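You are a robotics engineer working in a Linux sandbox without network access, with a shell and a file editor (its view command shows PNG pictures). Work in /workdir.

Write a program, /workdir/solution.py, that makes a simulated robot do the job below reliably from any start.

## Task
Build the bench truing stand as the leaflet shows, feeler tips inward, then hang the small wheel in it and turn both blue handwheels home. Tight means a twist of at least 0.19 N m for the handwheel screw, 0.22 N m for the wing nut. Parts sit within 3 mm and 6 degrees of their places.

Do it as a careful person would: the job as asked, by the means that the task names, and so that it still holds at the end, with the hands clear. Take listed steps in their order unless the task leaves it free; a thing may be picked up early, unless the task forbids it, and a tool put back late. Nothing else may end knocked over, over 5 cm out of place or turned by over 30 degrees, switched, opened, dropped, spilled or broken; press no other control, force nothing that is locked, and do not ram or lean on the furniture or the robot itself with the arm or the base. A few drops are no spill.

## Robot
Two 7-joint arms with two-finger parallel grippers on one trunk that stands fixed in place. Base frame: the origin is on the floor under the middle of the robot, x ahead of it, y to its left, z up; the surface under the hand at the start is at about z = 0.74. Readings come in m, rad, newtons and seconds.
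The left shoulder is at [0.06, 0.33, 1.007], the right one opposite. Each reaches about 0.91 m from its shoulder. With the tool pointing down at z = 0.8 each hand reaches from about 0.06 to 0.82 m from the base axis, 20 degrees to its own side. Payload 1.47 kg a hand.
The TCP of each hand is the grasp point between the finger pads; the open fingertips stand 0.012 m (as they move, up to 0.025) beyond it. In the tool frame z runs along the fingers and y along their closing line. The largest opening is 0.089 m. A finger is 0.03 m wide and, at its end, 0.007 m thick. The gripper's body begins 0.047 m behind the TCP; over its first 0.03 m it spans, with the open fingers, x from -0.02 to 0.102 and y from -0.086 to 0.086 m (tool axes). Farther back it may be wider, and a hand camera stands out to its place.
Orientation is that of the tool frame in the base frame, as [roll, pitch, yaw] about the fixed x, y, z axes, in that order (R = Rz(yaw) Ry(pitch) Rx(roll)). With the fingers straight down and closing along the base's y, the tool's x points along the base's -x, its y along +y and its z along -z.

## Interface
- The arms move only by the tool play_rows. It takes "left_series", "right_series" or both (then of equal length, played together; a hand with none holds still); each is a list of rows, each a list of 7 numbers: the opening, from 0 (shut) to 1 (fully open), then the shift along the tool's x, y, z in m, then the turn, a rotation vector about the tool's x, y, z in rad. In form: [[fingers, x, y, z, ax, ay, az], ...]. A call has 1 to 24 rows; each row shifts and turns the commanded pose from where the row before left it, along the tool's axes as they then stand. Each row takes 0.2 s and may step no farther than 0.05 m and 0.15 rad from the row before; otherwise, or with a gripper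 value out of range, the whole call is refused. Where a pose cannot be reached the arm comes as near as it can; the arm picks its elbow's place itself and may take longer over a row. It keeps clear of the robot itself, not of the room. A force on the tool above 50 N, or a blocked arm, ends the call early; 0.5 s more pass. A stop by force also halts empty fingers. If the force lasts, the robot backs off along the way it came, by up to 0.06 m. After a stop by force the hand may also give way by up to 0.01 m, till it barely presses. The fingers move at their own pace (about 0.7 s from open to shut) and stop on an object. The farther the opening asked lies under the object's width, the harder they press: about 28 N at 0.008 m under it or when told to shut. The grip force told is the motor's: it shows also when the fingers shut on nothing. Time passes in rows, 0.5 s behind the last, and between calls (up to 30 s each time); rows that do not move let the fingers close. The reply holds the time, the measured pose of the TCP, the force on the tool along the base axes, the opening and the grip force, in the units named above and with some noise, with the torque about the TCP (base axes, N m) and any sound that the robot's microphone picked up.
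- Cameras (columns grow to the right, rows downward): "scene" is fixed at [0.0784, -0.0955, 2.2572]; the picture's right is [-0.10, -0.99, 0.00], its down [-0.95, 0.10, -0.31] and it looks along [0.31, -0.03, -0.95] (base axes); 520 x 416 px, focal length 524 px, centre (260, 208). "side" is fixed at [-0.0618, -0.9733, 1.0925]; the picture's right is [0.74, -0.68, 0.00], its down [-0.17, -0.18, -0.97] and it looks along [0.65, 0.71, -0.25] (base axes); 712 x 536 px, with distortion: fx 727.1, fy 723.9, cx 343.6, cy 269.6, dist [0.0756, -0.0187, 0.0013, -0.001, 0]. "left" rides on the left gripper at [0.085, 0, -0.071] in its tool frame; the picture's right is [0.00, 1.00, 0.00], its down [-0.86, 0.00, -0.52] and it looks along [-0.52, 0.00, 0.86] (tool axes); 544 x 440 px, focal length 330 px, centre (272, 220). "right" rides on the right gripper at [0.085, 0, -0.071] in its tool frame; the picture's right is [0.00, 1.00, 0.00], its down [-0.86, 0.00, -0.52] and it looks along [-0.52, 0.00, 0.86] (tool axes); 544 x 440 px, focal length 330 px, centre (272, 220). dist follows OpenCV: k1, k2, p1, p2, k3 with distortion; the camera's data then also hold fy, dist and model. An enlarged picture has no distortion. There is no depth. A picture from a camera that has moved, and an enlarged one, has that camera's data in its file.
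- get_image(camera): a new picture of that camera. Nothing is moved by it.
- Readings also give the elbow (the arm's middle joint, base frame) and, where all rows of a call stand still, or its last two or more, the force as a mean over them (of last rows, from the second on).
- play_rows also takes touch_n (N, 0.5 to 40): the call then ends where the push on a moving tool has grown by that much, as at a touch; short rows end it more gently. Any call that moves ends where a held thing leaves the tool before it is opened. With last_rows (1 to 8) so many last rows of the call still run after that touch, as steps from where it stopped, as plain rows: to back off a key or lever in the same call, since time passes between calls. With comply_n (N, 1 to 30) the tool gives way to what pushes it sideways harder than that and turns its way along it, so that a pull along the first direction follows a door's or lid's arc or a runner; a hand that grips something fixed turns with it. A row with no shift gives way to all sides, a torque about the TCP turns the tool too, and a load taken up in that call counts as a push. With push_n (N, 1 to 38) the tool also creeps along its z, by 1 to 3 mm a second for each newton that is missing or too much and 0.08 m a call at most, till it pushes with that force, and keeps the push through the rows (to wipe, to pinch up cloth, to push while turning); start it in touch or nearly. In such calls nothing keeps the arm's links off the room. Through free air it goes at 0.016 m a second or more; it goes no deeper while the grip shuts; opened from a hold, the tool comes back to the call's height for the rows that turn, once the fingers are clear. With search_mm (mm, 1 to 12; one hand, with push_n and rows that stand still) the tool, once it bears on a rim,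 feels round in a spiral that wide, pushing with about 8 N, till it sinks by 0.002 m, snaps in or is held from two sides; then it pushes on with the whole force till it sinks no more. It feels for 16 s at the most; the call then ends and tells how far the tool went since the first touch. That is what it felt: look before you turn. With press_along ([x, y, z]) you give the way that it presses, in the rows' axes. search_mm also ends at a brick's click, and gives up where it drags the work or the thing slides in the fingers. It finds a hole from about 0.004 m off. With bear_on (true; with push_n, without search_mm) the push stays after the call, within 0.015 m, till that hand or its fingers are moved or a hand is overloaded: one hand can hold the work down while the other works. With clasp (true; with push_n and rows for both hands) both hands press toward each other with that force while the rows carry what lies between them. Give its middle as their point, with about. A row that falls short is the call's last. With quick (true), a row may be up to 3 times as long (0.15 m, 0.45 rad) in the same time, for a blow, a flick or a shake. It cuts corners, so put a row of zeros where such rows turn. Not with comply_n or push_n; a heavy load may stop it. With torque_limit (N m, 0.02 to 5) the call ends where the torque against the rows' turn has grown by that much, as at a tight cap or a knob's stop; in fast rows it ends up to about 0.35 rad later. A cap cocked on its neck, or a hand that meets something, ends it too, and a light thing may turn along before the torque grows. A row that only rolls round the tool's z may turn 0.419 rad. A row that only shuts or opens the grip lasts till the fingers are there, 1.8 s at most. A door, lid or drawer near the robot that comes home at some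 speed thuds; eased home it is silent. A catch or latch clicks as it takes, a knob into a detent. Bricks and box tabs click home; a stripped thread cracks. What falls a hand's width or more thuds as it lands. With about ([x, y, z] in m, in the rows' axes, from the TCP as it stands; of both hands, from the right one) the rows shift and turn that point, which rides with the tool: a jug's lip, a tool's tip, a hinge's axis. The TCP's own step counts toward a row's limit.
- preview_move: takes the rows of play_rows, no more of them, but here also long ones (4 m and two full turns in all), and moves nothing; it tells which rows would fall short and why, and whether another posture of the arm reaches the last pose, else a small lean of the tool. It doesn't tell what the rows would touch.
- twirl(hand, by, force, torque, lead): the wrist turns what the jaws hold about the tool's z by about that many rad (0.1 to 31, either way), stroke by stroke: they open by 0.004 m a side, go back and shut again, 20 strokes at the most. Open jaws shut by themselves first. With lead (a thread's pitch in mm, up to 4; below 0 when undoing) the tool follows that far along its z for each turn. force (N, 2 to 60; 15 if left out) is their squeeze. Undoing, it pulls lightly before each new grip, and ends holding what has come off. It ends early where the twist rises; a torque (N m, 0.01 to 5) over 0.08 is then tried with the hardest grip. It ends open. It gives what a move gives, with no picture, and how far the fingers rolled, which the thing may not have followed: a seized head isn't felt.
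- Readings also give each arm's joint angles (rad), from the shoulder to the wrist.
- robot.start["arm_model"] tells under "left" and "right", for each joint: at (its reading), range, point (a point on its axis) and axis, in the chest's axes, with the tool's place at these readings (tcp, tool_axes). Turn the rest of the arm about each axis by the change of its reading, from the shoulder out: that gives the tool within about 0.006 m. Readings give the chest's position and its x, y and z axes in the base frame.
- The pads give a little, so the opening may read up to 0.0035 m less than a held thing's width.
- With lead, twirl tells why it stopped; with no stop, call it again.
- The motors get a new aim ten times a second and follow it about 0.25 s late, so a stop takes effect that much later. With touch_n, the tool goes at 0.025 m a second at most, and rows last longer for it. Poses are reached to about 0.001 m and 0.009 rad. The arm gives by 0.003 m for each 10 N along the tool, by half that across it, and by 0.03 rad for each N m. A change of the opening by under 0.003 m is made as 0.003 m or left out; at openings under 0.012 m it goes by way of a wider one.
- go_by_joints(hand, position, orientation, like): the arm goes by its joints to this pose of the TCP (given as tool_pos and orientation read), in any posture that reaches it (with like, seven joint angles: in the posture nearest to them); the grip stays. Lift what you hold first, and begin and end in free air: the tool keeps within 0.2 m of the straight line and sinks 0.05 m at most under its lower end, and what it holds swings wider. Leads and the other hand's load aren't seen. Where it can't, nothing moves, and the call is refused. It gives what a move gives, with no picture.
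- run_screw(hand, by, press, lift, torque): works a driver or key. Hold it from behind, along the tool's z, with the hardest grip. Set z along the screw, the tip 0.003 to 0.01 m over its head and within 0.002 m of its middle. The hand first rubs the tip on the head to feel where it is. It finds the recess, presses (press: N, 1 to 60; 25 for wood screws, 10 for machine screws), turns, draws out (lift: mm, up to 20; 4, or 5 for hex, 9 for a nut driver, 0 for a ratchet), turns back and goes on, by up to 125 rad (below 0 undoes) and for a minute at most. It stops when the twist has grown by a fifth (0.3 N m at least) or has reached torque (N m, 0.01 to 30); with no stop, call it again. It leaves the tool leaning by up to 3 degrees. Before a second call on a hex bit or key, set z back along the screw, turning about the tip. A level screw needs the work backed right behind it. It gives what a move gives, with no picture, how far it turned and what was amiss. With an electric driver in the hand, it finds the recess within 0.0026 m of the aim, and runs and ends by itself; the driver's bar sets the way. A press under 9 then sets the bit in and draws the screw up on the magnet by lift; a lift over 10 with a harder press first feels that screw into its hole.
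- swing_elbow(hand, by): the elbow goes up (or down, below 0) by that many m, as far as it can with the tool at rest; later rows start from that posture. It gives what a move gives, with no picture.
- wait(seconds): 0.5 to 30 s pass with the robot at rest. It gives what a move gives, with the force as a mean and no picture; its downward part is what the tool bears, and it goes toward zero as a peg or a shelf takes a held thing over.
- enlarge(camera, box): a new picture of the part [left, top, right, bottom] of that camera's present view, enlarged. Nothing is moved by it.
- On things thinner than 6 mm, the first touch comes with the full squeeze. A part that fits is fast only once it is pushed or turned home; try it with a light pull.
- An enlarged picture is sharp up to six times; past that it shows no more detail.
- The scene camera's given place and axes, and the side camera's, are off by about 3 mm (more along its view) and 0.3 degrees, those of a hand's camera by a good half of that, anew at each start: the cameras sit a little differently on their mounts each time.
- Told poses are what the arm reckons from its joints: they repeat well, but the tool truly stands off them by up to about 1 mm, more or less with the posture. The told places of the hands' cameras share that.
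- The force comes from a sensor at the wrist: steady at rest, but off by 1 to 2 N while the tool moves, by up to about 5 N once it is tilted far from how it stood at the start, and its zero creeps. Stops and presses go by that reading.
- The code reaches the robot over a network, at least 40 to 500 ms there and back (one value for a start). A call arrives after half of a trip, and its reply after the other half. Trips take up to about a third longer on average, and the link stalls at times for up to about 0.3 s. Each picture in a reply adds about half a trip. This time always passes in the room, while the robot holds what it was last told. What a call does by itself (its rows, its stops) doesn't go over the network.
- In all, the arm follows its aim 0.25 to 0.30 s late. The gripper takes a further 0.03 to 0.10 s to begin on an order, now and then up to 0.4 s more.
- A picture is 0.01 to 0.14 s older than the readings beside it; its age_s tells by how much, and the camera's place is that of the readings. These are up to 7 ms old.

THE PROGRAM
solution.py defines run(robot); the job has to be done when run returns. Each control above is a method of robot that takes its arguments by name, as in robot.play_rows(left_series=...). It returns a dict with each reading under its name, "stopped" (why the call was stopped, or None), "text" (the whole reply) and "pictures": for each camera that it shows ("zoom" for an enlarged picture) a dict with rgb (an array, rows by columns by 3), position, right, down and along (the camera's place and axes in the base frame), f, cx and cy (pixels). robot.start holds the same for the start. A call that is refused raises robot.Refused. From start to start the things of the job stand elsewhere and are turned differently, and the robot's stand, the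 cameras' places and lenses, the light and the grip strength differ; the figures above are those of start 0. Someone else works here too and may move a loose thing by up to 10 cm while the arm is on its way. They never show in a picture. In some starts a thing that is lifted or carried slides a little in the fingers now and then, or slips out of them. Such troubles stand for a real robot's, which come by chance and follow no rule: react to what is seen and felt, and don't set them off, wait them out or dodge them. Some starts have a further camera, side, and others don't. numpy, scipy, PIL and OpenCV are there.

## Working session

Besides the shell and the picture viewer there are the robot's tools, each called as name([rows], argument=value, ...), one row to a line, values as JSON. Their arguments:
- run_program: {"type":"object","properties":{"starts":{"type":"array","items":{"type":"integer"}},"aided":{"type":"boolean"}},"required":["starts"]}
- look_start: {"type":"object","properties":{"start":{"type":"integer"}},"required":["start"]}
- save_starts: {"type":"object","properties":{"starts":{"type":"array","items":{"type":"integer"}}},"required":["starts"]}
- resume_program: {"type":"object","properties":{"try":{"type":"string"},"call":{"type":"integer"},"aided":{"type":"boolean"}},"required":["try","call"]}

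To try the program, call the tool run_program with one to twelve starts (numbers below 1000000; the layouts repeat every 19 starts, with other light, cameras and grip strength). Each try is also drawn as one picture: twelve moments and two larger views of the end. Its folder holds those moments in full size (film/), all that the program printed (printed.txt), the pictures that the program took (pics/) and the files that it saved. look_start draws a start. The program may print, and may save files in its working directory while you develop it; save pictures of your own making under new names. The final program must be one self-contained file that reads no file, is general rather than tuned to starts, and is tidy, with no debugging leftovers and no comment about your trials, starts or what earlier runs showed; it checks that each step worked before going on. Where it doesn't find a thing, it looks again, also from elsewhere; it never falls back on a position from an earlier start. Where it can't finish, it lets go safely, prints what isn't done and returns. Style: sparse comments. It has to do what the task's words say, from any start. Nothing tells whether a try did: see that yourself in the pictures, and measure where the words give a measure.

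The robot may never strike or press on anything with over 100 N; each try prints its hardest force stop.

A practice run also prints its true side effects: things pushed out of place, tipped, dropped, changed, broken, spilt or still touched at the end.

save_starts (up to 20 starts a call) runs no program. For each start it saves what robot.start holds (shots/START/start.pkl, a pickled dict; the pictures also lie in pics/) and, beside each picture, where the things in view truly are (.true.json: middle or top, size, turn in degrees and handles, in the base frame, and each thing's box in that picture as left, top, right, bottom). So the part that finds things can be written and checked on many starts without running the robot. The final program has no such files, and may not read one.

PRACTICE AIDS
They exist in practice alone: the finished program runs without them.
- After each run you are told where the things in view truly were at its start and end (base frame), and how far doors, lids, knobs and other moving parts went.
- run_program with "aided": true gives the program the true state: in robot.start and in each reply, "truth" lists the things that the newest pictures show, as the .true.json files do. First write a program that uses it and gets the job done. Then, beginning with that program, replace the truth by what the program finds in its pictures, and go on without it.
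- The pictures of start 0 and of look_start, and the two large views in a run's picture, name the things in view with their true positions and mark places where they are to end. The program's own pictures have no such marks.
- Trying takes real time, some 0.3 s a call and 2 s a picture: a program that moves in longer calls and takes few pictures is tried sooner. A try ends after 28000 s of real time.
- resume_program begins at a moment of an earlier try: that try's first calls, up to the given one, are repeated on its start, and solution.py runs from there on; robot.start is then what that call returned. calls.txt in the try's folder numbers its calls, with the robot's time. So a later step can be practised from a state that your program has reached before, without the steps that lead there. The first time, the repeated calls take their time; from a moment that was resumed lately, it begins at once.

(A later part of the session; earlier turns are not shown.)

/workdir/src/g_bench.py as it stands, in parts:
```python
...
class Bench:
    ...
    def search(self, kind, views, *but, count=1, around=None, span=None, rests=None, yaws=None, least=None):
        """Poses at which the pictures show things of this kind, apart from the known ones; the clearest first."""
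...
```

```bash
cd /workdir; sed -n 1,310p src/i_job.py
```

```text
# ---------------------------------------------------------------- looking round

UNSEEN = np.array([block(150, 1200, -1200, 1200, 0, 970), block(560, 1200, -1200, 1200, 0, 1020),
                   block(720, 1200, -1200, 1200, 0, 2000)])
ROUNDS = [[((400, -500), (400, -480)), ((470, 30), (490, 0)), ((520, 270), (580, 290)), ((410, 420), (410, 390)),
           ((540, -200), (600, -240)), ((420, -270), (400, -290)), ((560, -450), (620, -460))],
          [((480, -580), (520, -480)), ((450, -100), (480, -260)), ((560, -320), (700, -330)),
           ((450, 160), (480, 330)), ((520, 520), (580, 440))]]


class Scouting:
    """Moves the arms about the bench and finds things with their cameras."""

    def __init__(self, robot):
        readings = dict(robot.start)
        self.arms = [Arm(robot, side, readings) for side in ('left', 'right')]
        self.bench = Bench()
        self.sides = deque([(10, 110), (10, -110), (-170, 0), (-50, 0)])

    def other(self, arm):
        return self.arms[arm is self.arms[0]]

    def obstacles(self, arm):
        return np.concatenate([self.bench.hull(*(a.held for a in self.arms)), self.other(arm).hull])

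    def park(self, arm):
        if not arm.parked:
            arm.travel(arm.berth, self.obstacles(arm))
            arm.parked = True

    def go(self, arm, goal, gap=None):
        self.park(self.other(arm))
        arm.parked = False
        arm.travel(goal, self.obstacles(arm), gap)

    def overview(self, stations):
        """Pictures of the bench from high above, each with the arm that took it."""
        pictures = []
        for eye, target in stations:
            arm, eye = self.arms[eye[1] < 0], np.r_[eye, 1200.0]
            arm = self.other(arm) if arm.held else arm
            goal = aimed(eye, (*target, TABLE), eye - arm.chain.shoulder)
            try:
                if self.bench.all(BASE) and self.bench.all(LEAFLET):
                    self.go(arm, goal, WIDEST)
                else:
                    arm.travel(goal, np.concatenate([UNSEEN, self.other(arm).hull]), WIDEST)
            except Trouble:
                continue
            pictures.append((arm, arm.picture()))
        return pictures

    def seat_cameras(self, views):
        mounts = adjust(self.bench.things, views, {arm.side: MOUNT for arm in self.arms})
        for arm in self.arms:
            arm.mount = mounts[arm.side]

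    def take_stock(self):
        bench, pictures = self.bench, [(arm, arm.lens) for arm in self.arms]
        for stations in ROUNDS:
            pictures += self.overview(stations)
            for arm in self.arms:
                arm.white, arm.mount = white_of([p for a, p in pictures if a is arm]), MOUNT
            views = [arm.view(p) for arm, p in pictures]
            self.seat_cameras(views)
            bench.find_large(views)
            views = [arm.view(p) for arm, p in pictures]
            self.seat_cameras(views)
            bench.find_rest(views)
            bench.find_back(views)
            missing = [kind.name for kind, count in KIT.items() if len(bench.all(kind)) < count]
            note('stock', missing, bench.back, [(t.kind.name[:3], *t.middle.round().astype(int).tolist()) for t in bench.things])
            if not missing:
                return
        if not bench.all(BASE):
            raise Trouble('the base is nowhere to be seen')

    def spy(self, point, radius):
        """Views of the surroundings of a point, from one side after another."""
        point = np.r_[point[:2], TABLE + 10]
        self.sides.rotate()
        for aside in self.sides:
            for rise, arm in itertools.product((0, 90, 180), sorted(self.arms, key=lambda a: norm(a.chain.shoulder - point))):
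                eye = point + (*aside, min(270 + 1.6 * radius, 450) + rise)
                goal = aimed(eye, point, eye - arm.chain.shoulder)[None]
                if not arm.held and np.isfinite(arm.chain.solve(goal)[1][0]) and arm.clearance(goal, WIDEST, self.bench.hull())[0] > 25:
                    try:
                        self.go(arm, goal[0], WIDEST)
                    except Trouble:
                        continue
                    yield arm.look(point, 125 + radius)
                    break

    def relocate(self, arm, thing):
        """Looks closely at where the thing should be; tells whether it is there."""
        kind, bench = thing.kind, self.bench
        view = arm.look(thing.middle, kind.shape.radius + 12)

        def fitted(guess):
            return bench.refine(kind, in_phase(kind, guess, [view], bench.shapes(thing)), [view], thing)

        support, T = fitted(thing.pose)
        note('relocate', kind.name, support, (kind.nearest(T, thing.pose) - thing.pose)[:3, 3], np.degrees(apart(kind.nearest(T, thing.pose), thing.pose)[1]),
             show=(view, [(kind.shape, T)]))
        if support < kind.seen + 0.13:
            for U in bench.search(kind, [view], thing, around=thing.middle, span=kind.shape.radius, least=0.25):
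                if kind is FEELER and U[2, 2] > 0.9:
                    U = min((U @ spin for spin in spins(4)), key=lambda V: apart(V, thing.pose)[1])
                support, T = max((support, T), fitted(U), key=lambda c: c[0])
            note('searched', support, (T - thing.pose)[:3, 3], show=(view, [(kind.shape, T)]))
        if support > kind.seen:
            thing.pose = T if kind.round else kind.nearest(T, thing.pose)
        return support > kind.seen

    def review(self, stations):
        """Looks over the bench again, and searches for whatever is no longer where it was."""
        bench, views = self.bench, [arm.view(p) for arm, p in self.overview(stations)]
        for thing in [t for t in bench.things if views and t.seat is None and t.kind in KIT and t.kind is not LEAFLET]:
            kind = thing.kind
            if thing in [arm.held for arm in self.arms] or thing.known and kind.shape.radius < 38:
                continue
            support = bench.refine(kind, thing.pose, views, thing)[0] if thing.known else 0.0
            if support < 0.35:
                found = bench.search(kind, views, thing, least=max(support + 0.1, kind.seen))
                note('review', kind.name, support, [apply(T, kind.shape.middle).round() for T in found])
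                if found:
                    bench.place(thing, found[0])

    def seek(self, thing):
        """Finds a thing that is not where it was thought to be."""
        kind, bench, last, views = thing.kind, self.bench, thing.middle, []
        thing.known = False
        for view in self.spy(last, kind.shape.radius):
            views.append(view)
            found = (kind is not WASHER and bench.search(kind, views, thing)
                     or bench.search(kind, views[-1:], thing, around=last, span=130))
            note('seek', kind.name, last.round(), [(apply(T, kind.shape.middle).round(), T[2, :3]) for T in found], show=(view, [(kind.shape, T) for T in found]))
            if found:
                return bench.place(thing, found[0])
        for stations in ROUNDS:
            self.review(stations)
            if thing.known:
                return None
        raise Trouble(f'the {kind.name} is nowhere to be seen')


# ---------------------------------------------------------------- handling

STAND_SEEN = 0.25


class Handling(Scouting):
    """Takes things and sets them down."""

    def pick(self, thing, take):
        """Takes the thing and lifts it; False if it turns out to lie otherwise than planned for."""
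        arm, grip, kind = take.arm, take.grip, thing.kind
        before, rolled = kind.plain(thing.pose), kind.rolled(thing.pose)
        self.go(arm, take.hover, grip.width + grip.slack)
        thing.known = self.relocate(arm, thing)
        after = kind.nearest(kind.plain(thing.pose), before)
        tool, fixed = after @ inv(before) @ take.tool, self.bench.hull(thing)
        as_planned = kind.alike(after, before, 8, 0.2) and not (grip.cornered and kind.rolled(thing.pose) > rolled)
        if not thing.known or not as_planned or arm.clearance(tool[None], arm.opening, fixed)[0] < 0:
            return False
        arm.move(moved(tool, (grip.depth + 6) * take.back), 15)
        arm.settle(arm.aim, 0.6)
        low = 0 < bottom(tool @ hand_hull(grip.width)) - apply(thing.pose, kind.shape.corners)[:, 2].min() < 1.8
        if arm.touch(tool, 4) and apart(arm.pose, tool)[0] > 2:
            note('blocked', (arm.pose - tool)[:3, 3])
            thing.missed.append((grip.width, grip.depth))
            arm.move(take.hover, 15)
            return False
        arm.settle(tool)
        if low and kind is not BAR:
            arm.touch(moved(tool, -4.5 * Z), 2, 0.8)
            note('floor', (arm.pose - tool)[:3, 3], arm.force)
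        arm.set_gap(max(grip.width - 10, 0))
        note('gripped', kind.name, arm.gap, (arm.pose - tool)[:3, 3], arm.force)
        held = -min(4, 0.7 * grip.width) < arm.gap - grip.width < 2.5
        if held and kind is FEELER and not self.see_tip(arm, thing):
            thing.pose, held = thing.pose @ turn(Z, PI), False
        thing.missed = [] if held else thing.missed + [(grip.width, grip.depth)]
        if not held:
            arm.set_gap(grip.width + grip.slack)
            arm.move(take.hover, 15)
            return False
        arm.take(thing)
        arm.grip[1, 3] = inv(grip.pose)[1, 3]
        arm.move(moved(arm.aim, kind.lift * Z), 10)
        return True

    def see_tip(self, arm, thing):
        """Tells by its red face whether the gripped feeler's tip points as thought."""
        view = arm.look(apply(thing.pose, 50 * Z), 30)
        side = np.sign(apply(inv(thing.pose), view.eye)[0])
        red = share_of('red', view, apply(thing.pose, [(side * 4.8, y, 61) for y in (-1, 0, 1)]))
        note('tip', side, red, show=(view, [(FEELER.shape, thing.pose)]))
        return (red > 0.5) != (side > 0)

    def see_held(self, arm, view):
        """Sees how the held thing sits in the fingers; it may have slid or swung."""
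        thing, kind = arm.held, arm.held.kind
        others, pads = self.bench.shapes(thing), view.tool @ shift(z=tip(arm.gap) - 6)
        reaches, T = (3, 2, 1.2, 0.8, 0.5, 0.4), in_phase(kind, view.tool @ arm.grip, [view], others)
        slips = [np.eye(4), *(shift(x, 0, z) for x, z in ((0, 5), (0, 10), (5, 0), (-5, 0))),
                 *(turn(Y, a) for a in (-0.5, -0.3, -0.15, 0.15, 0.3, 0.5)), *(turn(X, a) for a in (-0.25, 0.25))]
        firm = fit_kind(kind, [T], [view], (1.5, 0.5, 0.2, 0.006, 0.006, 0.015), others, reaches, pads)
        slid = fit_kind(kind, [pads @ slip @ inv(pads) @ T for slip in slips], [view],
                        (1.5, 0.5, 1.0, 0.03, 0.05, 0.03), others, reaches, pads)
        T, support = slid if slid[1] > firm[1] + 0.1 else firm
        change = inv(pads) @ kind.nearest(T, view.tool @ arm.grip) @ inv(view.tool @ arm.grip) @ pads
        note('held', firm[1], slid[1], change[:3, 3], np.degrees(rotvec(change)))
        thing.pose = kind.nearest(T, view.tool @ arm.grip)
        arm.grip = inv(view.tool) @ thing.pose
        return support

    def see_stand(self, view, point):
        """Fits the base and what is mounted on it to a close view; gives how well they fit."""
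        bench, mounted = self.bench, [t for t in self.bench.things if t.seat is not None]
        parts = [(BASE.shape, np.eye(4)), *POST_SHAPES, *((t.kind.shape, t.seat) for t in mounted)]
        B = level(*bench.base.pose[:2, 3], TABLE, yaw_of(bench.base.pose[:3, 0]))

        def fitted(T, reaches):
            return fit(parts, level(*T[:2, 3], TABLE, yaw_of(T[:3, 0])), [view], (2, 2, 0.7, 0.001, 0.001, 0.004),
                       bench.shapes(bench.base, *mounted), reaches, pose(point))

        tries = [fitted(moved(B, np.r_[d, 0]), (3, 2, 1.2, 0.8)) for d in ((0, 0), *circle(4, 6))]
        T, support = fitted(max(tries, key=lambda c: c[1] + 0.04 * (c is tries[0]))[0], (1.5, 1.2, 0.8, 0.6, 0.5, 0.4))
        note('stand', support, apply(T @ inv(B), point) - point, np.degrees(rotvec(T @ inv(B)))[2])
        if support > STAND_SEEN:
            bench.move_stand(T)
        return support

    def release(self, stance):
        arm = stance.arm
        if arm.held:
            arm.held.pose, arm.held = arm.pose @ arm.grip, None
        arm.set_gap(stance.grip.width + stance.grip.slack)
        arm.play(arm.line(moved(arm.aim, HOVER * stance.back), 12))

    def set_down(self, thing, put, place):
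        arm, kind = put.arm, thing.kind
        self.go(arm, moved(put.tool, kind.lift * Z))
        view = arm.look(apply(arm.pose @ arm.grip, kind.shape.middle), kind.shape.radius + 25)
        self.see_held(arm, view)
        wanted = put.tool @ inv(put.grip.pose)
        wanted = kind.nearest(wanted, put.tool @ arm.grip)

        def posed(share):
            tool = turned(put.tool, share * rotvec(wanted @ inv(put.tool @ arm.grip)), put.tool[:3, 3])
            T = tool @ arm.grip
            drop = apply(wanted, kind.shape.corners)[:, 2].min() - apply(T, kind.shape.corners)[:, 2].min()
            return moved(tool, np.r_[(apply(wanted, kind.centre) - apply(T, kind.centre))[:2], drop])

        tools = np.array([posed(share) for share in (1, 0.7, 0.4, 0)])
        free = arm.clearance(tools, arm.gap + put.grip.slack, self.bench.hull(thing))
        tool = tools[np.argmax(np.minimum(free, -0.5))]
        if kind.stored and kind.alike(place, thing.home, 3, 0.1):
            arm.settle(moved(tool, kind.lift * Z))
            if arm.touch(moved(tool, 4 * Z), 2.5, 3):
                arm.feel(-Z, 4, 4)
        else:
            arm.move(moved(tool, 7 * Z), 12)
        met = arm.touch(moved(arm.aim, ((tool - arm.aim)[2, 3] - 2.5) * Z), 2.5, 1.2)
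        note('set down', met, free, (arm.pose - tool)[:3, 3], arm.force, show=(view, [(kind.shape, thing.pose)]))
        self.release(put)
        thing.pose = place
        thing.known = self.relocate(arm, thing)

    def put_aside(self, arm):
        """Sets the held thing down wherever its present seat in the fingers allows."""
        thing, kind = arm.held, arm.held.kind
        grip, places = Grip(inv(arm.grip), arm.width, 0, 0, False, 10), [thing.home, *rest_places(self.bench, thing)]
        puts = Options(arm, kind, places, self.bench.hull(thing), kind.lift * Z, sway=kind.sway, grips=[grip])
        n = puts.cost[:, 0].argmin()
        if not np.isfinite(puts.cost[n, 0]):
            raise Trouble(f'there is no place to set the {kind.name} down')
        self.set_down(thing, puts.stance(n, 0), places[n])


# ---------------------------------------------------------------- the job

class Job(Handling):
    def __init__(self, robot):
        super().__init__(robot)
        self.sites = sites()

    def ends(self, site, thing):
        """Each arm's options for holding the thing at the site."""
        B, kind = self.bench.base.pose, site.kind
        if kind is NUT:
            return [Spin(arm, kind, B @ site.seat, self.bench.hull(thing)) for arm in self.arms]
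        way, use = (site.entry + 10) * B[:3, :3] @ site.axis, [g.mounts for g in kind.grips]
        ends = [Options(arm, kind, [B @ site.seat], self.bench.hull(thing), way, use) for arm in self.arms]
        for options in ends:
            sight = apply(B @ site.seat, site.focus) - (options.tools @ MOUNT)[..., :3, 3]
            options.all += 3 * (1 - np.abs(sight @ unit(way)) / np.linalg.norm(sight, axis=-1)) * site.axis[2]
        return ends

    def choose(self, site):
        """The thing to fetch for a site, the options for mounting it, and the next carry."""
        kind, bench, goal = site.kind, self.bench, (self.bench.base.pose @ site.seat)[:3, 3]
        if not bench.loose(kind):
            bench.things.append(Thing(kind, pose(goal)))
            bench.things[-1].known = False
        for thing in bench.loose(kind):
            if not thing.known:
                self.seek(thing)
        for thing in sorted(bench.loose(kind), key=lambda t: norm(t.middle - goal) - 500 * (apart(t.pose, t.home)[0] > 15)):
```

```bash
cd /workdir; sed -n 311,600p src/i_job.py; cat dev/rec.py
```

```text
            ends = self.ends(site, thing)
            carry = plan(self.arms, bench, thing, np.array([o.cost[0] for o in ends]))
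            if carry:
                return thing, ends, carry
        for thing in bench.loose(kind):
            thing.known = False
        raise Trouble(f'no hand can bring the {kind.name} to its place')

    def fetch(self, site):
        """Takes a thing in a grip that suits the site; gives the stance for mounting it."""
        for _ in range(10):
            thing, ends, (take, put, place) = self.choose(site)
            note('plan', thing.kind.name, take.arm.side, thing.kind.grips.index(take.grip), put is None)
            if self.pick(thing, take):
                if put is None:
                    return ends[self.arms.index(take.arm)].stance(0, thing.kind.grips.index(take.grip))
                self.set_down(thing, put, place)
        raise Trouble(f'the {site.kind.name} cannot be taken')

    def line_up(self, site, arm, seat, height):
        """Brings the held thing before its site by sight; gives the tool's pose with the thing at its seat."""
        bench = self.bench
        for _ in range(5):
            before = bench.base.pose @ seat @ inv(arm.grip)
            axis = bench.base.pose[:3, :3] @ site.axis
            self.go(arm, moved(before, (height + 6.5) * axis))
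            point = apply(arm.pose @ arm.grip, site.focus)
            view = arm.look(point, site.span)
            self.see_held(arm, view)
            if self.see_stand(view, point) < STAND_SEEN:
                self.review(ROUNDS[0][1:5])
            tool = bench.base.pose @ seat @ inv(arm.grip)
            note('aim', (tool - before)[:3, 3], show=(view, bench.shapes()))
            if arm.clearance(tool[None], arm.gap + 4, bench.hull(arm.held))[0] < -1.5:
                break
            if not arm.parked and np.all(np.less(apart(before, tool), (5, 0.06))):
                arm.move(moved(tool, height * axis), 10)
                arm.settle(moved(tool, height * axis), 0.3)
                return tool
        raise Trouble(f'the {site.kind.name} cannot be lined up with its place')

    def insert(self, site, arm, seat):
        """Lines the held thing up and slides it in as far as it goes."""
        def left():
            return np.dot((arm.pose - tool)[:3, 3], axis)

        def push():
            arm.touch(moved(arm.aim, -(left() + site.beyond) * axis), 3, 1.5)

        for _ in range(3):
            tool = self.line_up(site, arm, seat, site.entry + 2.5)
            axis = self.bench.base.pose[:3, :3] @ site.axis
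            push()
            note('in', left(), (arm.pose - tool)[:3, 3], arm.force)
            if left() > site.entry - 4:
                arm.feel(-axis, 5, 4)
                note('felt', left(), (arm.pose - tool)[:3, 3], arm.force)
            if 2.5 < left() < site.entry - 4:
                arm.wiggle(-axis, (tool @ arm.grip)[:3, 3], 0.04)
                push()
                note('wiggled', left(), (arm.pose - tool)[:3, 3], arm.force)
            if left() < 4.5:
                return
            arm.move(moved(arm.aim, (site.entry + 6 - left()) * axis), 5)
        raise Trouble(f'the {site.kind.name} does not go in')

    def start_nut(self, site, arm, seat):
        """Sets the held nut on its stud and gives it a first half turn; gives the tool's pose at the stud's top."""
        for attempt in range(5):
            tool = self.line_up(site, arm, seat, 3.5)
            arm.touch(moved(tool, -5 * Z), 2.5, 1.0)
            if attempt and (tool - arm.pose)[2, 3] < 1.2:
                arm.feel(-Z, 4)
            arm.roll(PI, 0.2, push_n=4, torque_limit=0.15)
            note('started', (arm.pose - tool)[:3, 3], arm.force, arm.twist)
            if (tool - arm.pose)[2, 3] > 1.0 and arm.twist < 0.1 and arm.holds_back(Z):
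                return tool
            arm.roll(-(rotvec(inv(tool) @ arm.aim)[2] + 1) % (2 * PI) - 2 * PI + 1)
            arm.move(moved(arm.aim, 9 * Z), 2)
        raise Trouble('the wing nut does not take the thread')

    def regrip(self, arm, start, stroke):
        """Lets go, rolls back to the start of the stroke and takes hold again; gives the idle twist."""
        grip, clear = arm.held.kind.grips[0], arm.held.kind.thread.clear
        gap, high = grip.width + grip.slack, start @ shift(z=-clear)
        arm.play([arm.aim, *([arm.aim @ shift(z=-clear / 2), arm.aim @ shift(z=-clear)] if clear else [])], gap)
        arm.aim, idle = arm.pose, arm.twist
        path = [high @ turn(Z, a) for a in np.linspace(stroke, 0, int(stroke / 0.41) + 2)]
        path += [high, start @ shift(z=-clear / 2), start, start, start] if clear else [start, start]
        if arm.play(path, [gap] * (len(path) - 1) + [max(grip.width - 14, 0)]) or not -3 < arm.gap - grip.width < 3:
            raise Trouble(f'the {arm.held.kind.name} is not where it was')
        return idle

    def run_home(self, arm, top, stroke, roll, idle=0.0):
        """Turns the held thing, which is on its thread, till it is tight.

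        `top` is the tool's pose at the thread's beginning and a stroke's start, `roll` how far it has come from that.
        """
        thread, axis = arm.held.kind.thread, top[:3, 2]
        start, taken, snug = pose(arm.pose[:3, 3], top[:3, :3]), arm.pose, 0
        for _ in range(90):
            if roll > stroke - 0.04:
                chord = (arm.pose - taken)[:3, 3]
                off = (taken - start)[:3, 3] + (chord + np.cross(axis, chord) / np.tan(stroke / 2)) / 2
                start = moved(start, np.clip(off - axis * (off @ axis), -1, 1))
                roll, idle, taken = 0.0, self.regrip(arm, start, stroke), arm.pose
            left = thread.travel - (start - top)[:3, 3] @ axis
            if snug:
                came, stopped = arm.roll(0.05, 0.03)
            else:
                near = left < 1.5 + thread.lead * stroke / (2 * PI)
                came, stopped = arm.roll(stroke - roll, 0.15 if near else 0.4, thread.lead, torque_limit=0.13)
            roll, start = roll + came, moved(start, thread.lead * came / (2 * PI) * axis)
            note('stroke', roll, left, (inv(start) @ arm.pose)[:3, 3], arm.force @ start[:3, :3], '%.3f' % (arm.twist - idle), arm.gap, bool(stopped))
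            if arm.twist - idle > thread.twist:
                if left > 3.5:
                    break
                return
            snug = 3 if stopped or arm.twist - idle > 0.12 else max(snug - 1, 0)
        raise Trouble(f'the {arm.held.kind.name} does not come tight')

    def see_mounted(self, arm, site, guesses=()):
        """Gives the pose in which the site's thing is seen, or None if it is not at its seat."""
        bench, thing, kind, seat = self.bench, site.thing, site.kind, site.thing.seat
        thing.pose, thing.seat, thing.known = bench.base.pose @ seat, None, True
        point = apply(thing.pose, site.focus) + 10 * Z
        view = arm.look(point, site.span)
        self.see_stand(view, point)
        thing.pose, thing.seat, others = bench.base.pose @ seat, seat, bench.shapes(thing)
        T = in_phase(kind, thing.pose, [view], others)
        T, support = fit_kind(kind, [T, *(T @ guess for guess in guesses)], [view], (3, 3, 3, 0.03, 0.03, 0.1),
                              others, (3, 2, 1.3, 0.9, 0.6))
        aside = norm(np.cross(apply(T, kind.shape.middle) - thing.middle, unit(thing.middle - view.eye)))
        note('mounted', support, aside, (T - thing.pose)[:3, 3], np.degrees(apart(kind.nearest(T, thing.pose), thing.pose)[1]), show=(view, others + [(kind.shape, T)]))
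        return T if support > site.seen and aside < site.play else None

    def lose(self, site):
        site.thing.seat, site.thing.known, site.thing = None, False, None
        raise Trouble(f'the {site.kind.name} is not at its place')

    def tamp(self, stance, tool):
        """Presses a washer that has caught on its stud down with the fingertips."""
        arm = stance.arm
        arm.move(moved(tool, 18 * Z), 10, 13)
        arm.settle(arm.aim)
        arm.touch(moved(tool, -1.5 * Z), 4, 1.5)
        note('tamped', (arm.pose - tool)[:3, 3], arm.force)
        arm.move(moved(tool, 18 * Z), 10)
        self.release(stance)

    def tighten(self, site):
        """Takes hold of a thing that is on its thread or in its bore, and turns it home."""
        thing, kind, bench, grip = site.thing, site.kind, self.bench, site.kind.grips[0]
        spin = min((Spin(arm, kind, bench.base.pose @ site.seat, bench.hull(thing)) for arm in self.arms),
                   key=lambda s: s.least)
        if not np.isfinite(spin.least):
            raise Trouble(f'no hand has room to turn the {kind.name}')
        arm, stance = spin.arm, spin.stance()
        note('spin', arm.side, spin.least, spin.stroke)
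        self.go(arm, stance.hover, grip.width + grip.slack)
        guesses = [turn(Z, a) @ shift(z=z) for a in np.arange(12) * PI / 12 for z in (-5, 0, 5)] if kind is NUT else ()
        T = self.see_mounted(arm, site, guesses)
        if T is None:
            self.lose(site)
        top = frame((bench.base.pose @ site.seat @ grip.pose)[:3, 3], stance.tool[:3, 2], stance.tool[:3, 0])
        sunk = np.clip((T @ grip.pose - top)[:3, 3] @ top[:3, 2], -5, kind.thread.travel)
        roll = rotvec(inv(top) @ T @ grip.pose)[2] % PI * (kind is NUT)
        tool = top @ turn(Z, roll) @ shift(z=sunk)
        arm.move(tool @ shift(z=-14), 12)
        arm.settle(arm.aim)
        arm.touch(tool, 4)
        arm.settle(tool)
        idle = arm.twist
        arm.set_gap(max(grip.width - 14, 0))
        note('gripped', arm.gap, sunk, roll, (inv(tool) @ arm.pose)[:3, 3], arm.force @ top[:3, :3], arm.twist - idle, arm.joints)
        if not -3 < arm.gap - grip.width < 3:
            raise Trouble(f'the {kind.name} is not between the fingers')
        arm.take(thing)
        if sunk < 2:
            roll += arm.roll(min(spin.stroke - roll, PI), 0.2, push_n=4, torque_limit=0.15)[0]
            note('started', roll, (inv(top) @ arm.pose)[:3, 3], arm.force @ top[:3, :3], arm.twist - idle, arm.joints)
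        self.run_home(arm, top, spin.stroke, roll, idle)
        self.leave_tight(site, stance)

    def leave_tight(self, site, stance):
        held = inv(self.bench.base.pose) @ stance.arm.pose @ stance.arm.grip
        self.release(stance)
        site.thing.seat = frame(site.seat[:3, 3] - site.kind.thread.travel * site.axis, site.seat[:3, 2], held[:3, 0])
        self.bench.move_stand(self.bench.base.pose)
        site.done = True

    def mount(self, site):
        stance, bench, kind = self.fetch(site), self.bench, site.kind
        arm, thing = stance.arm, stance.arm.held
        seat = kind.nearest(inv(bench.base.pose) @ stance.tool @ inv(stance.grip.pose),
                            inv(bench.base.pose) @ stance.tool @ arm.grip)
        try:
            if kind is NUT:
                top = self.start_nut(site, arm, seat)
                site.thing, thing.seat = thing, moved(seat, -6 * Z)
                self.run_home(arm, top, PI, PI)
                return self.leave_tight(site, stance)
            self.insert(site, arm, seat)
        except Slipped:
            if site.thing or norm((thing.pose - bench.base.pose @ seat)[:3, 3]) > site.entry + 12:
                raise
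        tool = arm.pose
        self.release(stance)
        site.thing, thing.seat = thing, moved(seat, -site.drop * Z)
        if kind.thread:
            return self.tighten(site)
        T = self.see_mounted(arm, site)
        if T is None and kind is WASHER:
            self.tamp(stance, pose((bench.base.pose @ seat @ inv(arm.grip))[:3, 3], tool[:3, :3]))
            T = self.see_mounted(arm, site)
        if T is None:
            self.lose(site)
        if kind is WASHER:
            sight = unit(T[:3, 3] - (arm.pose @ arm.mount)[:3, 3])
            off = (T - thing.pose)[:3, 3] - sight * (T - thing.pose)[2, 3] / sight[2]
            thing.seat = moved(thing.seat, np.clip(off, -0.8, 0.8) @ bench.base.pose[:3, :3])
        site.done = True

    def recover(self):
        """Empties the hands after a step has gone wrong."""
        for arm in self.arms:
            arm.aim = arm.pose
            if arm.held and arm.held.seat is None:
                self.put_aside(arm)
            elif arm.held or arm.gap < 10:
                arm.held = None
                arm.set_gap(arm.gap + 11)

    def work(self):
        if not self.bench.things:
            self.take_stock()
        for site in self.sites:
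            if not site.done:
                checkpoint(self, site)
            for attempt in itertools.count(1):
                if site.done:
                    break
                try:
                    self.recover()
                    (self.tighten if site.thing else self.mount)(site)
                except Trouble as trouble:
                    note('TROUBLE', trouble)
                    checkpoint(self, 'trouble')
                    if attempt == 6:
                        raise

    def withdraw(self):
        """Ends with empty hands, clear of the work."""
        for arm in sorted(self.arms, key=lambda a: a.parked):
            with suppress(Trouble):
                self.recover()
            with suppress(Trouble):
                if arm.held:
                    arm.touch(moved(arm.aim, (TABLE - arm.aim[2, 3]) * Z), 3, 5)
                    self.release(Stance(arm, Grip(arm.grip, arm.gap, 0, 0, False, 12), arm.aim, Z))
            with suppress(Trouble):
                self.park(arm)


def run(robot):
    job = Job(robot)
    try:
        job.work()
    except Trouble as trouble:
        print(f'Stopped: {trouble}.')
    finally:
        job.withdraw()
    undone = Counter(site.kind.name for site in job.sites if not site.done)
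    print('Not done: ' + ', '.join(f'{n} x {name}' for name, n in undone.items()) if undone else
          'The stand is built, the wheel hangs in it and both handwheels are home.')
import pickle,time,os,sys,traceback,json,glob
np.set_printoptions(precision=2,suppress=True,linewidth=200)
DEV=json.load(open('/workdir/dev/conf.json'))
class Rec:
    def __init__(s,robot):
        s.robot=robot; s.start=robot.start; s.Refused=robot.Refused; s.n=0; s.t=0; s.truth=None; s.rd={k:v for k,v in robot.start.items() if k!='pictures'}; s.shots=[]; s.calls=[]
    def __getattr__(s,name):
        f=getattr(s.robot,name)
        def g(**k):
            s.n+=1; r=f(**k); s.t=r.get('t',s.t)
            s.rd.update({a:b for a,b in r.items() if a!='pictures'})
            s.calls.append(dict(n=s.n,name=name,k=k,stopped=r.get('stopped'),rd={a:b for a,b in r.items() if a.startswith(('left','right')) or a=='t'}))
            if s.n%10==0 or r.get('stopped'): pickle.dump(s.calls,open('calls.pkl','wb'))
            ex={a:b for a,b in r.items() if not a.startswith(('left','right','chest','pictures','text','stopped','truth')) and a!='t' and name not in('preview_move','enlarge','get_image') and 'since the first' not in a and 'stops so far' not in a}
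            st=(r.get('stopped') or '').replace('the force on the tool changed by as much as was asked','touch').split('; the commanded')[0]
            if (st and 'touch' not in st) or ex or name=='twirl' or 'search_mm' in k: note('  reply',name,st[:140],ex or '',[l for l in r['text'].split('\n') if not l.startswith(('left','right','chest','t:','stopped in'))] if name=='twirl' else '')
            if name=='preview_move' and 'fall short' in r['text']: note('  preview',r['text'][:300].replace('\n',' '),np.array(s.rd[list(k)[0][:-7]+'_joint angles']))
            if name in('get_image','enlarge'):
                p=list(r['pictures'].values())[0]
                s.truth=r.get('truth'); s.shots.append(dict(n=s.n,cam=k['camera'],rd={a:b for a,b in s.rd.items() if a!='arm_model'},pic={a:b for a,b in p.items() if a!='rgb'}))
                pickle.dump(s.shots,open('shots.pkl','wb'))
            return r
        return g
REC=JOB=None
NAMES={'base':'stand base','upright':'stand upright','gauge bar':'gauge bar','washer':'stud washer','wing nut':'wing nut','feeler':'rim feeler','handwheel':'handwheel screw','wheel':'small spoked wheel'}
def overlay(view,items,gamma=0.8):
    im=np.ascontiguousarray((255*np.clip(view.image/255,0,1)**gamma).astype(np.uint8)[:,:,::-1])
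    for sh,T in items:
        i,o=visible_edges(sh,T,view,[x for x in items if x[1] is not T]+view.blocks)
        for (u,v),oo in zip(view.project(apply(T,sh.points[i])),o):
            cv2.circle(im,(int((u-.5)*8),int((v-.5)*8)),8,(255,0,255) if oo else (255,255,0),-1,cv2.LINE_AA,3)
    return im
def note(*a,show=None):
    n,t=(REC.n,REC.t) if REC else (0,0)
    line='[%d %.0fs] '%(n,t)+' '.join('%.2f'%x if isinstance(x,(float,np.floating)) else str(x) for x in a).replace('array','')
    if REC is None: print(line); return
    if REC.truth and JOB and a[0] in('aim','set down','mounted','relocate','searched'):
        def err(k,T):
            c=apply(T,k.shape.corners); m=(c.min(0)+c.max(0))/2 if k is not BASE else apply(T,k.shape.middle)
            d=[m-1000*np.array(x['centre']) for x in REC.truth if x['name']==NAMES.get(k.name) and 'centre' in x]
            return min(d,key=norm).round(1) if d else None
        h=[x.held for x in JOB.arms if x.held]
        if a[0] in('aim','set down') and h: line+=' ERR %s'%err(h[0].kind,h[0].pose)
        elif show: k=[k for k in KIT if k.shape is show[1][-1][0]]; line+=' ERR %s'%err(k[0],show[1][-1][1]) if k else ''
        if a[0]=='aim': line+=' B %s'%err(BASE,JOB.bench.base.pose)
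    open('log.txt','a').write(line+'\n')
    if show: cv2.imwrite('ov_%04d_%s.png'%(n,str(a[0]).replace(' ','')),overlay(*show))
KINDS={k.name:k for k in (BASE,LEAFLET,TRAY,UPRIGHT,BAR,WASHER,NUT,FEELER,SCREW,WHEEL,CRADLE,CHOCK)}
def dump_state(job):
    b=job.bench; ix=lambda t:None if t is None else b.things.index(t)
    return dict(n=REC.n,back=b.back,things=[{**t.__dict__,'kind':t.kind.name} for t in b.things],sites=[{k:v for k,v in s.__dict__.items() if k in('done',)}|dict(thing=ix(s.thing)) for s in job.sites],
      arms=[{k:v for k,v in a.__dict__.items() if k not in('robot','readings','chain','held')}|dict(held=ix(a.held)) for a in job.arms],rd={k:v for k,v in job.arms[0].readings.items() if k!='pictures'})
def load_state(robot,st):
    class S: pass
    r=S(); r.start={**st['rd'],'pictures':{a['side']:a['lens'] for a in st['arms']}}
    job=Job(r); b=job.bench; b.back=st.get('back',775)
    for d in st['things']:
        t=Thing(KINDS[d['kind']],d['pose']); t.__dict__.update({k:v for k,v in d.items() if k!='kind'}); b.things.append(t)
    for s,d in zip(job.sites,st['sites']): s.__dict__.update(d); s.thing=None if d['thing'] is None else b.things[d['thing']]; s.done=d.get('done',s.thing is not None)
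    for a,d in zip(job.arms,st['arms']): a.__dict__.update(d); a.robot=robot; a.held=None if d['held'] is None else b.things[d['held']]
    return job
class Enough(BaseException): pass
def checkpoint(job,site):
    k=job.sites.index(site) if isinstance(site,Site) else site
    if REC is None: return
    note('=== site',k); pickle.dump(dump_state(job),open('state_%s_%d.pkl'%(k,REC.n),'wb'))
    if k==DEV.get('until'): raise Enough()
def run(robot):
    global REC,JOB
    REC=Rec(robot)
    if DEV.get('state'):
        st=pickle.load(open(glob.glob('/workdir/runs/'+DEV['state'])[0],'rb')); REC.n=DEV.get('call',st['n']); st['rd'].update({k:v for k,v in robot.start.items() if k!='pictures'}); REC.rd.update(st['rd']); job=load_state(REC,st); note('resumed',st['rd']['t'],robot.start.get('t'))
    else: job=Job(REC)
    JOB=job
    for k in DEV.get('skip',[]): job.sites[k].skip=True
    try:
        exec(open('/workdir/dev/'+DEV['script']).read(),globals()|dict(job=job)) if DEV.get('script') else job.work()
        if not DEV.get('script'): job.withdraw()
    except Enough: pass
    except Exception:
        note(traceback.format_exc()); print('FAILED',traceback.format_exc().split('\n')[-2]); job.withdraw()
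```

```bash
cd /workdir; cat dev/ed.py; cat dev/lib.py | head -50; cat dev/t_r1.py; cat dev/par.sh; nproc; ls runs | tail -30 | tr '\n' ' '
```

```text
def sub(p,*pairs):
    p='/workdir/src/'+p if '/' not in p else p
    s=open(p).read()
    for a,b in pairs:
        assert s.count(a)==1,(p,a,s.count(a))
        s=s.replace(a,b)
    open(p,'w').write(s)
import sys,glob,pickle,json,time
sys.path.insert(0,'/workdir'); sys.path.insert(0,'/workdir/dev')
for f in sorted(glob.glob('/workdir/src/[a-z]_*.py')): exec(compile(open(f).read(),f,'exec'))
from mont import mont
np.set_printoptions(precision=2,suppress=True,linewidth=170)
def tool_of(rd,h): return pose(1000*np.array(rd[h+'_tool_pos']),Rotation.from_euler('xyz',rd[h+'_orientation']).as_matrix())
def load_shots(run):
    run=glob.glob(f'/workdir/runs/{run}*')[0]
    S=pickle.load(open(run+'/shots.pkl','rb'))
    fs=[f for f in sorted(glob.glob(run+'/pics/*.png'),key=lambda f:int(f.split('/')[-1].split('_')[0])) if not f.split('/')[-1].startswith('000_')]
    fs=fs[len(fs)-len(S):] if len(fs)>=len(S) else fs
    for s,f in zip(S,fs): s['pic']['rgb']=cv2.imread(f)[:,:,::-1].copy(); s['file']=f
    return S
def view_of(s,mount=MOUNT,white=(1,1,1)): return View(s['pic'],s['cam'],mount,white,1000*s['rd'][s['cam']+'_finger_gap'])
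def overlay(view,items,others=(),k=1,gamma=0.8):
    im=(255*np.clip(view.image/255,0,1)**gamma).astype(np.uint8)[:,:,::-1]
    im=cv2.resize(im,None,fx=k,fy=k,interpolation=cv2.INTER_CUBIC)
    for sh,T in items:
        i,o=visible_edges(sh,T,view,[x for x in list(items)+list(others) if x[1] is not T]+view.blocks)
        for (u,v),oo in zip(view.project(apply(T,sh.points[i])),o):
            cv2.circle(im,(int((u*k-.5)*8),int((v*k-.5)*8)),7,(255,0,255) if oo else (255,255,0),-1,cv2.LINE_AA,3)
    return im

def calibrated(S,n=7):
    W={h:white_of([s['pic'] for s in S[:n] if s['cam']==h]) for h in('left','right')}
    m=adjust([],[view_of(s,MOUNT,W[s['cam']]) for s in S[:n]],dict(left=MOUNT,right=MOUNT))
    return {h:(m[h],W[h]) for h in W}
def truth_of(start):
    from show_truth import truth
    return truth(start%19)
def job_of(state):
    if 'load_state' not in globals(): exec(open('/workdir/dev/rec.py').read(),globals())
    class R:
        class Refused(Exception): pass
        def preview_move(s,**k): return dict(text='ok')
    st=pickle.load(open(glob.glob('/workdir/runs/'+state)[0],'rb'))
    return load_state(R(),st)
from t_trav import *
job=job_of('031_start40/state_2_67*'); site=job.sites[2]; B=job.bench
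for t in B.things: print(t.kind.name,t.middle.round(),t.known,end='; ')
th,E,(take,put,place)=job.choose(site); arm=take.arm; g=BAR.grips.index(take.grip); G=take.grip
rig(job); setpose(job.other(arm),job.other(arm).berth); job.other(arm).parked=True
for seed in range(6):
    import lib; lib.dice=np.random.default_rng(seed)
    setpose(arm,take.tool,gap=G.width); arm.take(th); setpose(arm,moved(take.tool,30*Z)); st=E[1].stance(0,g)
    P=[]; h=arm.hop; arm.hop=lambda T,q:(P.append(T[:3,3].round().tolist()),h(T,q))
    job.go(arm,moved(st.tool,29*Z)); arm.hop=h
    print('\n',take.tool[:3,3].round(),P,[f.min().round() for f in ST[-1]['free']])
def who(arm,Q):
    tools,_,pts=arm.chain.forward(Q); load=arm.grip@arm.held.kind.hull if arm.held else np.zeros((0,4,4))
    mv=np.concatenate([tools[:,None]@np.concatenate([hand_hull(arm.gap),load]),link_hull(pts)],1); out=[]
    groups=[(t.kind.name,t.pose@t.kind.hull) for t in B.things if t is not arm.held]+list(zip(('trunk','table','back'),B.hull()[-3:,None]))+[('other',job.other(arm).hull)]
    for n,h in groups:
        r=room(mv,h); i,j=np.unravel_index(r.argmin(),r.shape)
        if r.min()<36: out.append('%s/%d@%d:%.0f'%(n,j,i,r.min()))
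    return out
for seed in (0,2):
    lib.dice=np.random.default_rng(seed)
    setpose(arm,take.tool,gap=G.width); arm.take(th); setpose(arm,moved(take.tool,30*Z))
    Q=arm.route(moved(st.tool,29*Z),job.obstacles(arm),20); print(Q)
    for a,b in zip(Q,Q[1:]): print(who(arm,np.linspace(a,b,40)))
S=$1; shift; A=$(echo $@ | tr ' ' '\n' | awk 'NR%2'); B=$(echo $@ | tr ' ' '\n' | awk 'NR%2==0'); export OMP_NUM_THREADS=1 OPENBLAS_NUM_THREADS=1
python3 /workdir/dev/$S $A > /tmp/o1 2>&1 & python3 /workdir/dev/$S $B > /tmp/o2 2>&1; wait; cat /tmp/o1 /tmp/o2
2
022_start11 023_start11 024_start11 025_start14 025_start15 025_start16 025_start17 025_start18 025_start19 025_start25 025_start31 026_start15 027_start14 028_start34 028_start35 028_start36 028_start37 028_start38 028_start44 029_start0 030_start0 031_start39 031_start40 031_start41 031_start42 031_start43 031_start45 032_start41 033_start43 034_start43 
```

```bash
cd /workdir; cat dev/t_trav.py; python3 - <<'E'
import glob,re,collections
import numpy as np
D=collections.defaultdict(list)
for f in glob.glob('runs/02[3-9]*/log.txt')+glob.glob('runs/03[01]*/log.txt')+glob.glob('runs/02[3-9]*/*/log.txt'):
    k=None
    for l in open(f):
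        m=re.search(r'\] plan (.*?) (left|right) (\d+)',l)
        if m: k=m.group(1)
        m=re.search(r'\] held (\S+) (\S+)',l)
        if m and k: D[k].append((float(m.group(1)),float(m.group(2))))
for k,v in D.items():
    v=np.array(v); print(k,len(v),np.percentile(v[:,0],[2,5,10,25,50,75,95]).round(2),np.percentile(v.max(1),[2,5,10,25,50]).round(2))
E
```

```text
from lib import *
exec(open('/workdir/dev/rec.py').read(),globals())
def setpose(arm,T,q=None,gap=None):
    if q is None: q=arm.chain.solve(T[None])[0][0]
    s=arm.side; arm.readings.update({s+'_tool_pos':(T[:3,3]-arm.bias)/1000,s+'_orientation':Rotation.from_matrix(T[:3,:3]).as_euler('xyz'),s+'_joint angles':q}); arm.aim=T
    if gap is not None: arm.readings[s+'_finger_gap']=gap/1000; arm.opening=gap
ST=[]
def rig(job):
    for arm in job.arms:
        def hop(T,q,arm=arm):
            Q=np.linspace(arm.joints,q,40); tools,_,pts=arm.chain.forward(Q); load=arm.grip@arm.held.kind.hull if arm.held else ()
            ST[-1]['free'].append(arm.clearance(tools,arm.gap,job.obstacles(arm),load,pts)); ST[-1]['t']+=1+1.1*np.abs(q-arm.joints).max(); ST[-1]['hops']+=1; setpose(arm,T,q)
        def travel(goal,fixed,gap=None,arm=arm,f=arm.travel):
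            ST.append(dict(free=[],t=0,hops=0)); t0=time.time()
            try: f(goal,fixed,gap)
            finally: ST[-1]['cpu']=time.time()-t0
        arm.hop=hop; arm.travel=travel; arm.set_gap=lambda g,arm=arm:setpose(arm,arm.aim,arm.joints,g)
def dry(job):
    B=job.bench; out=[]; rig(job)
    def go(arm,T,gap=None,tag=''):
        try: job.go(arm,T,gap)
        except Trouble as e: out.append('FAIL(%s %s)'%(tag,e)); setpose(arm,T,gap=gap)
    for k,site in enumerate(job.sites):
        if site.done: continue
        goal=B.base.pose@site.seat; kind=site.kind; o=kind.name[:2]+':'; st=None
        if not B.loose(kind): out.append('none'); continue
        for _ in range(4):
            try: th,E,(take,put,place)=job.choose(site)
            except Trouble as e: o+='NOPLAN'; th=B.loose(kind)[0]; break
            arm=take.arm; g=kind.grips.index(take.grip); o+=arm.side[0].upper()+str(g); G=take.grip
            go(arm,take.hover,G.width+G.slack,'take%d'%k); setpose(arm,take.tool,gap=G.width); arm.take(th); setpose(arm,moved(take.tool,kind.lift*Z))
            if put is None: st=E[job.arms.index(arm)].stance(0,g); break
            go(arm,moved(put.tool,kind.lift*Z),None,'put%d'%k); arm.held=None; th.pose=place; setpose(arm,put.hover,gap=G.width+G.slack)
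        if st:
            go(arm,moved(st.tool,(site.entry+9)*B.base.pose[:3,:3]@site.axis),None,'mount%d'%k); arm.held=None; setpose(arm,st.hover,gap=G.width+G.slack)
        th.seat=site.seat@(shift(0,0,-11) if kind is NUT else shift(0,0,-5) if kind is WASHER else np.eye(4)); th.pose=B.base.pose@th.seat
        if kind is SCREW:
            sp=min((Spin(a,kind,goal,B.hull(th)) for a in job.arms),key=lambda s:s.least); o+='s%.0f'%sp.least
            go(sp.arm,sp.stance().hover,68,'spin%d'%k); setpose(sp.arm,sp.stance().hover@turn(Z,dice.random()*sp.stroke))
        out.append(o)
    for arm in job.arms:
        try: job.park(arm)
        except Trouble: out.append('FAIL(park)')
    return out
def jobs(args):
    for rn in args:
        if rn.startswith('00'):
            job=job_of('028_start38/state_0_*'); job.bench.things=[Thing(KINDS[n],T) for n,T in pickle.load(open('/workdir/dev/stock/%s.pkl'%rn,'rb'))]; job.bench.find_back([view_of(s) for s in load_shots(rn)[:7]])
        elif '/' in rn: job=job_of(rn+'*')
        else:
            job=job_of(rn+'/state_0_*')
            if rn.startswith('025'): th,back=pickle.load(open('/workdir/dev/stock2/%s.pkl'%rn,'rb')); job.bench.things=[Thing(KINDS[n],T) for n,T in th]; job.bench.back=back
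        yield rn,job
if __name__=='__main__':
  for rn,job in jobs(sys.argv[1:]):
    ST.clear(); out=dry(job); S=[s for s in ST if s['free']]
    inner=[np.concatenate(s['free']) for s in S]; dips=sorted((f.min()-min(f[0],f[-1],20),f.min()) for f in inner)[:2]
    print(rn[9:],' '.join(out),'| n %d hops %d t %.0f cpu %.0f max %.1f'%(len(S),sum(s['hops'] for s in S),sum(s['t'] for s in S),sum(s['cpu'] for s in S),max(s['cpu'] for s in S)),np.array(dips).round().tolist(),flush=True)Traceback (most recent call last):
  File "<stdin>", line 10, in <module>
ValueError: could not convert string to float: '[-0.91'
```

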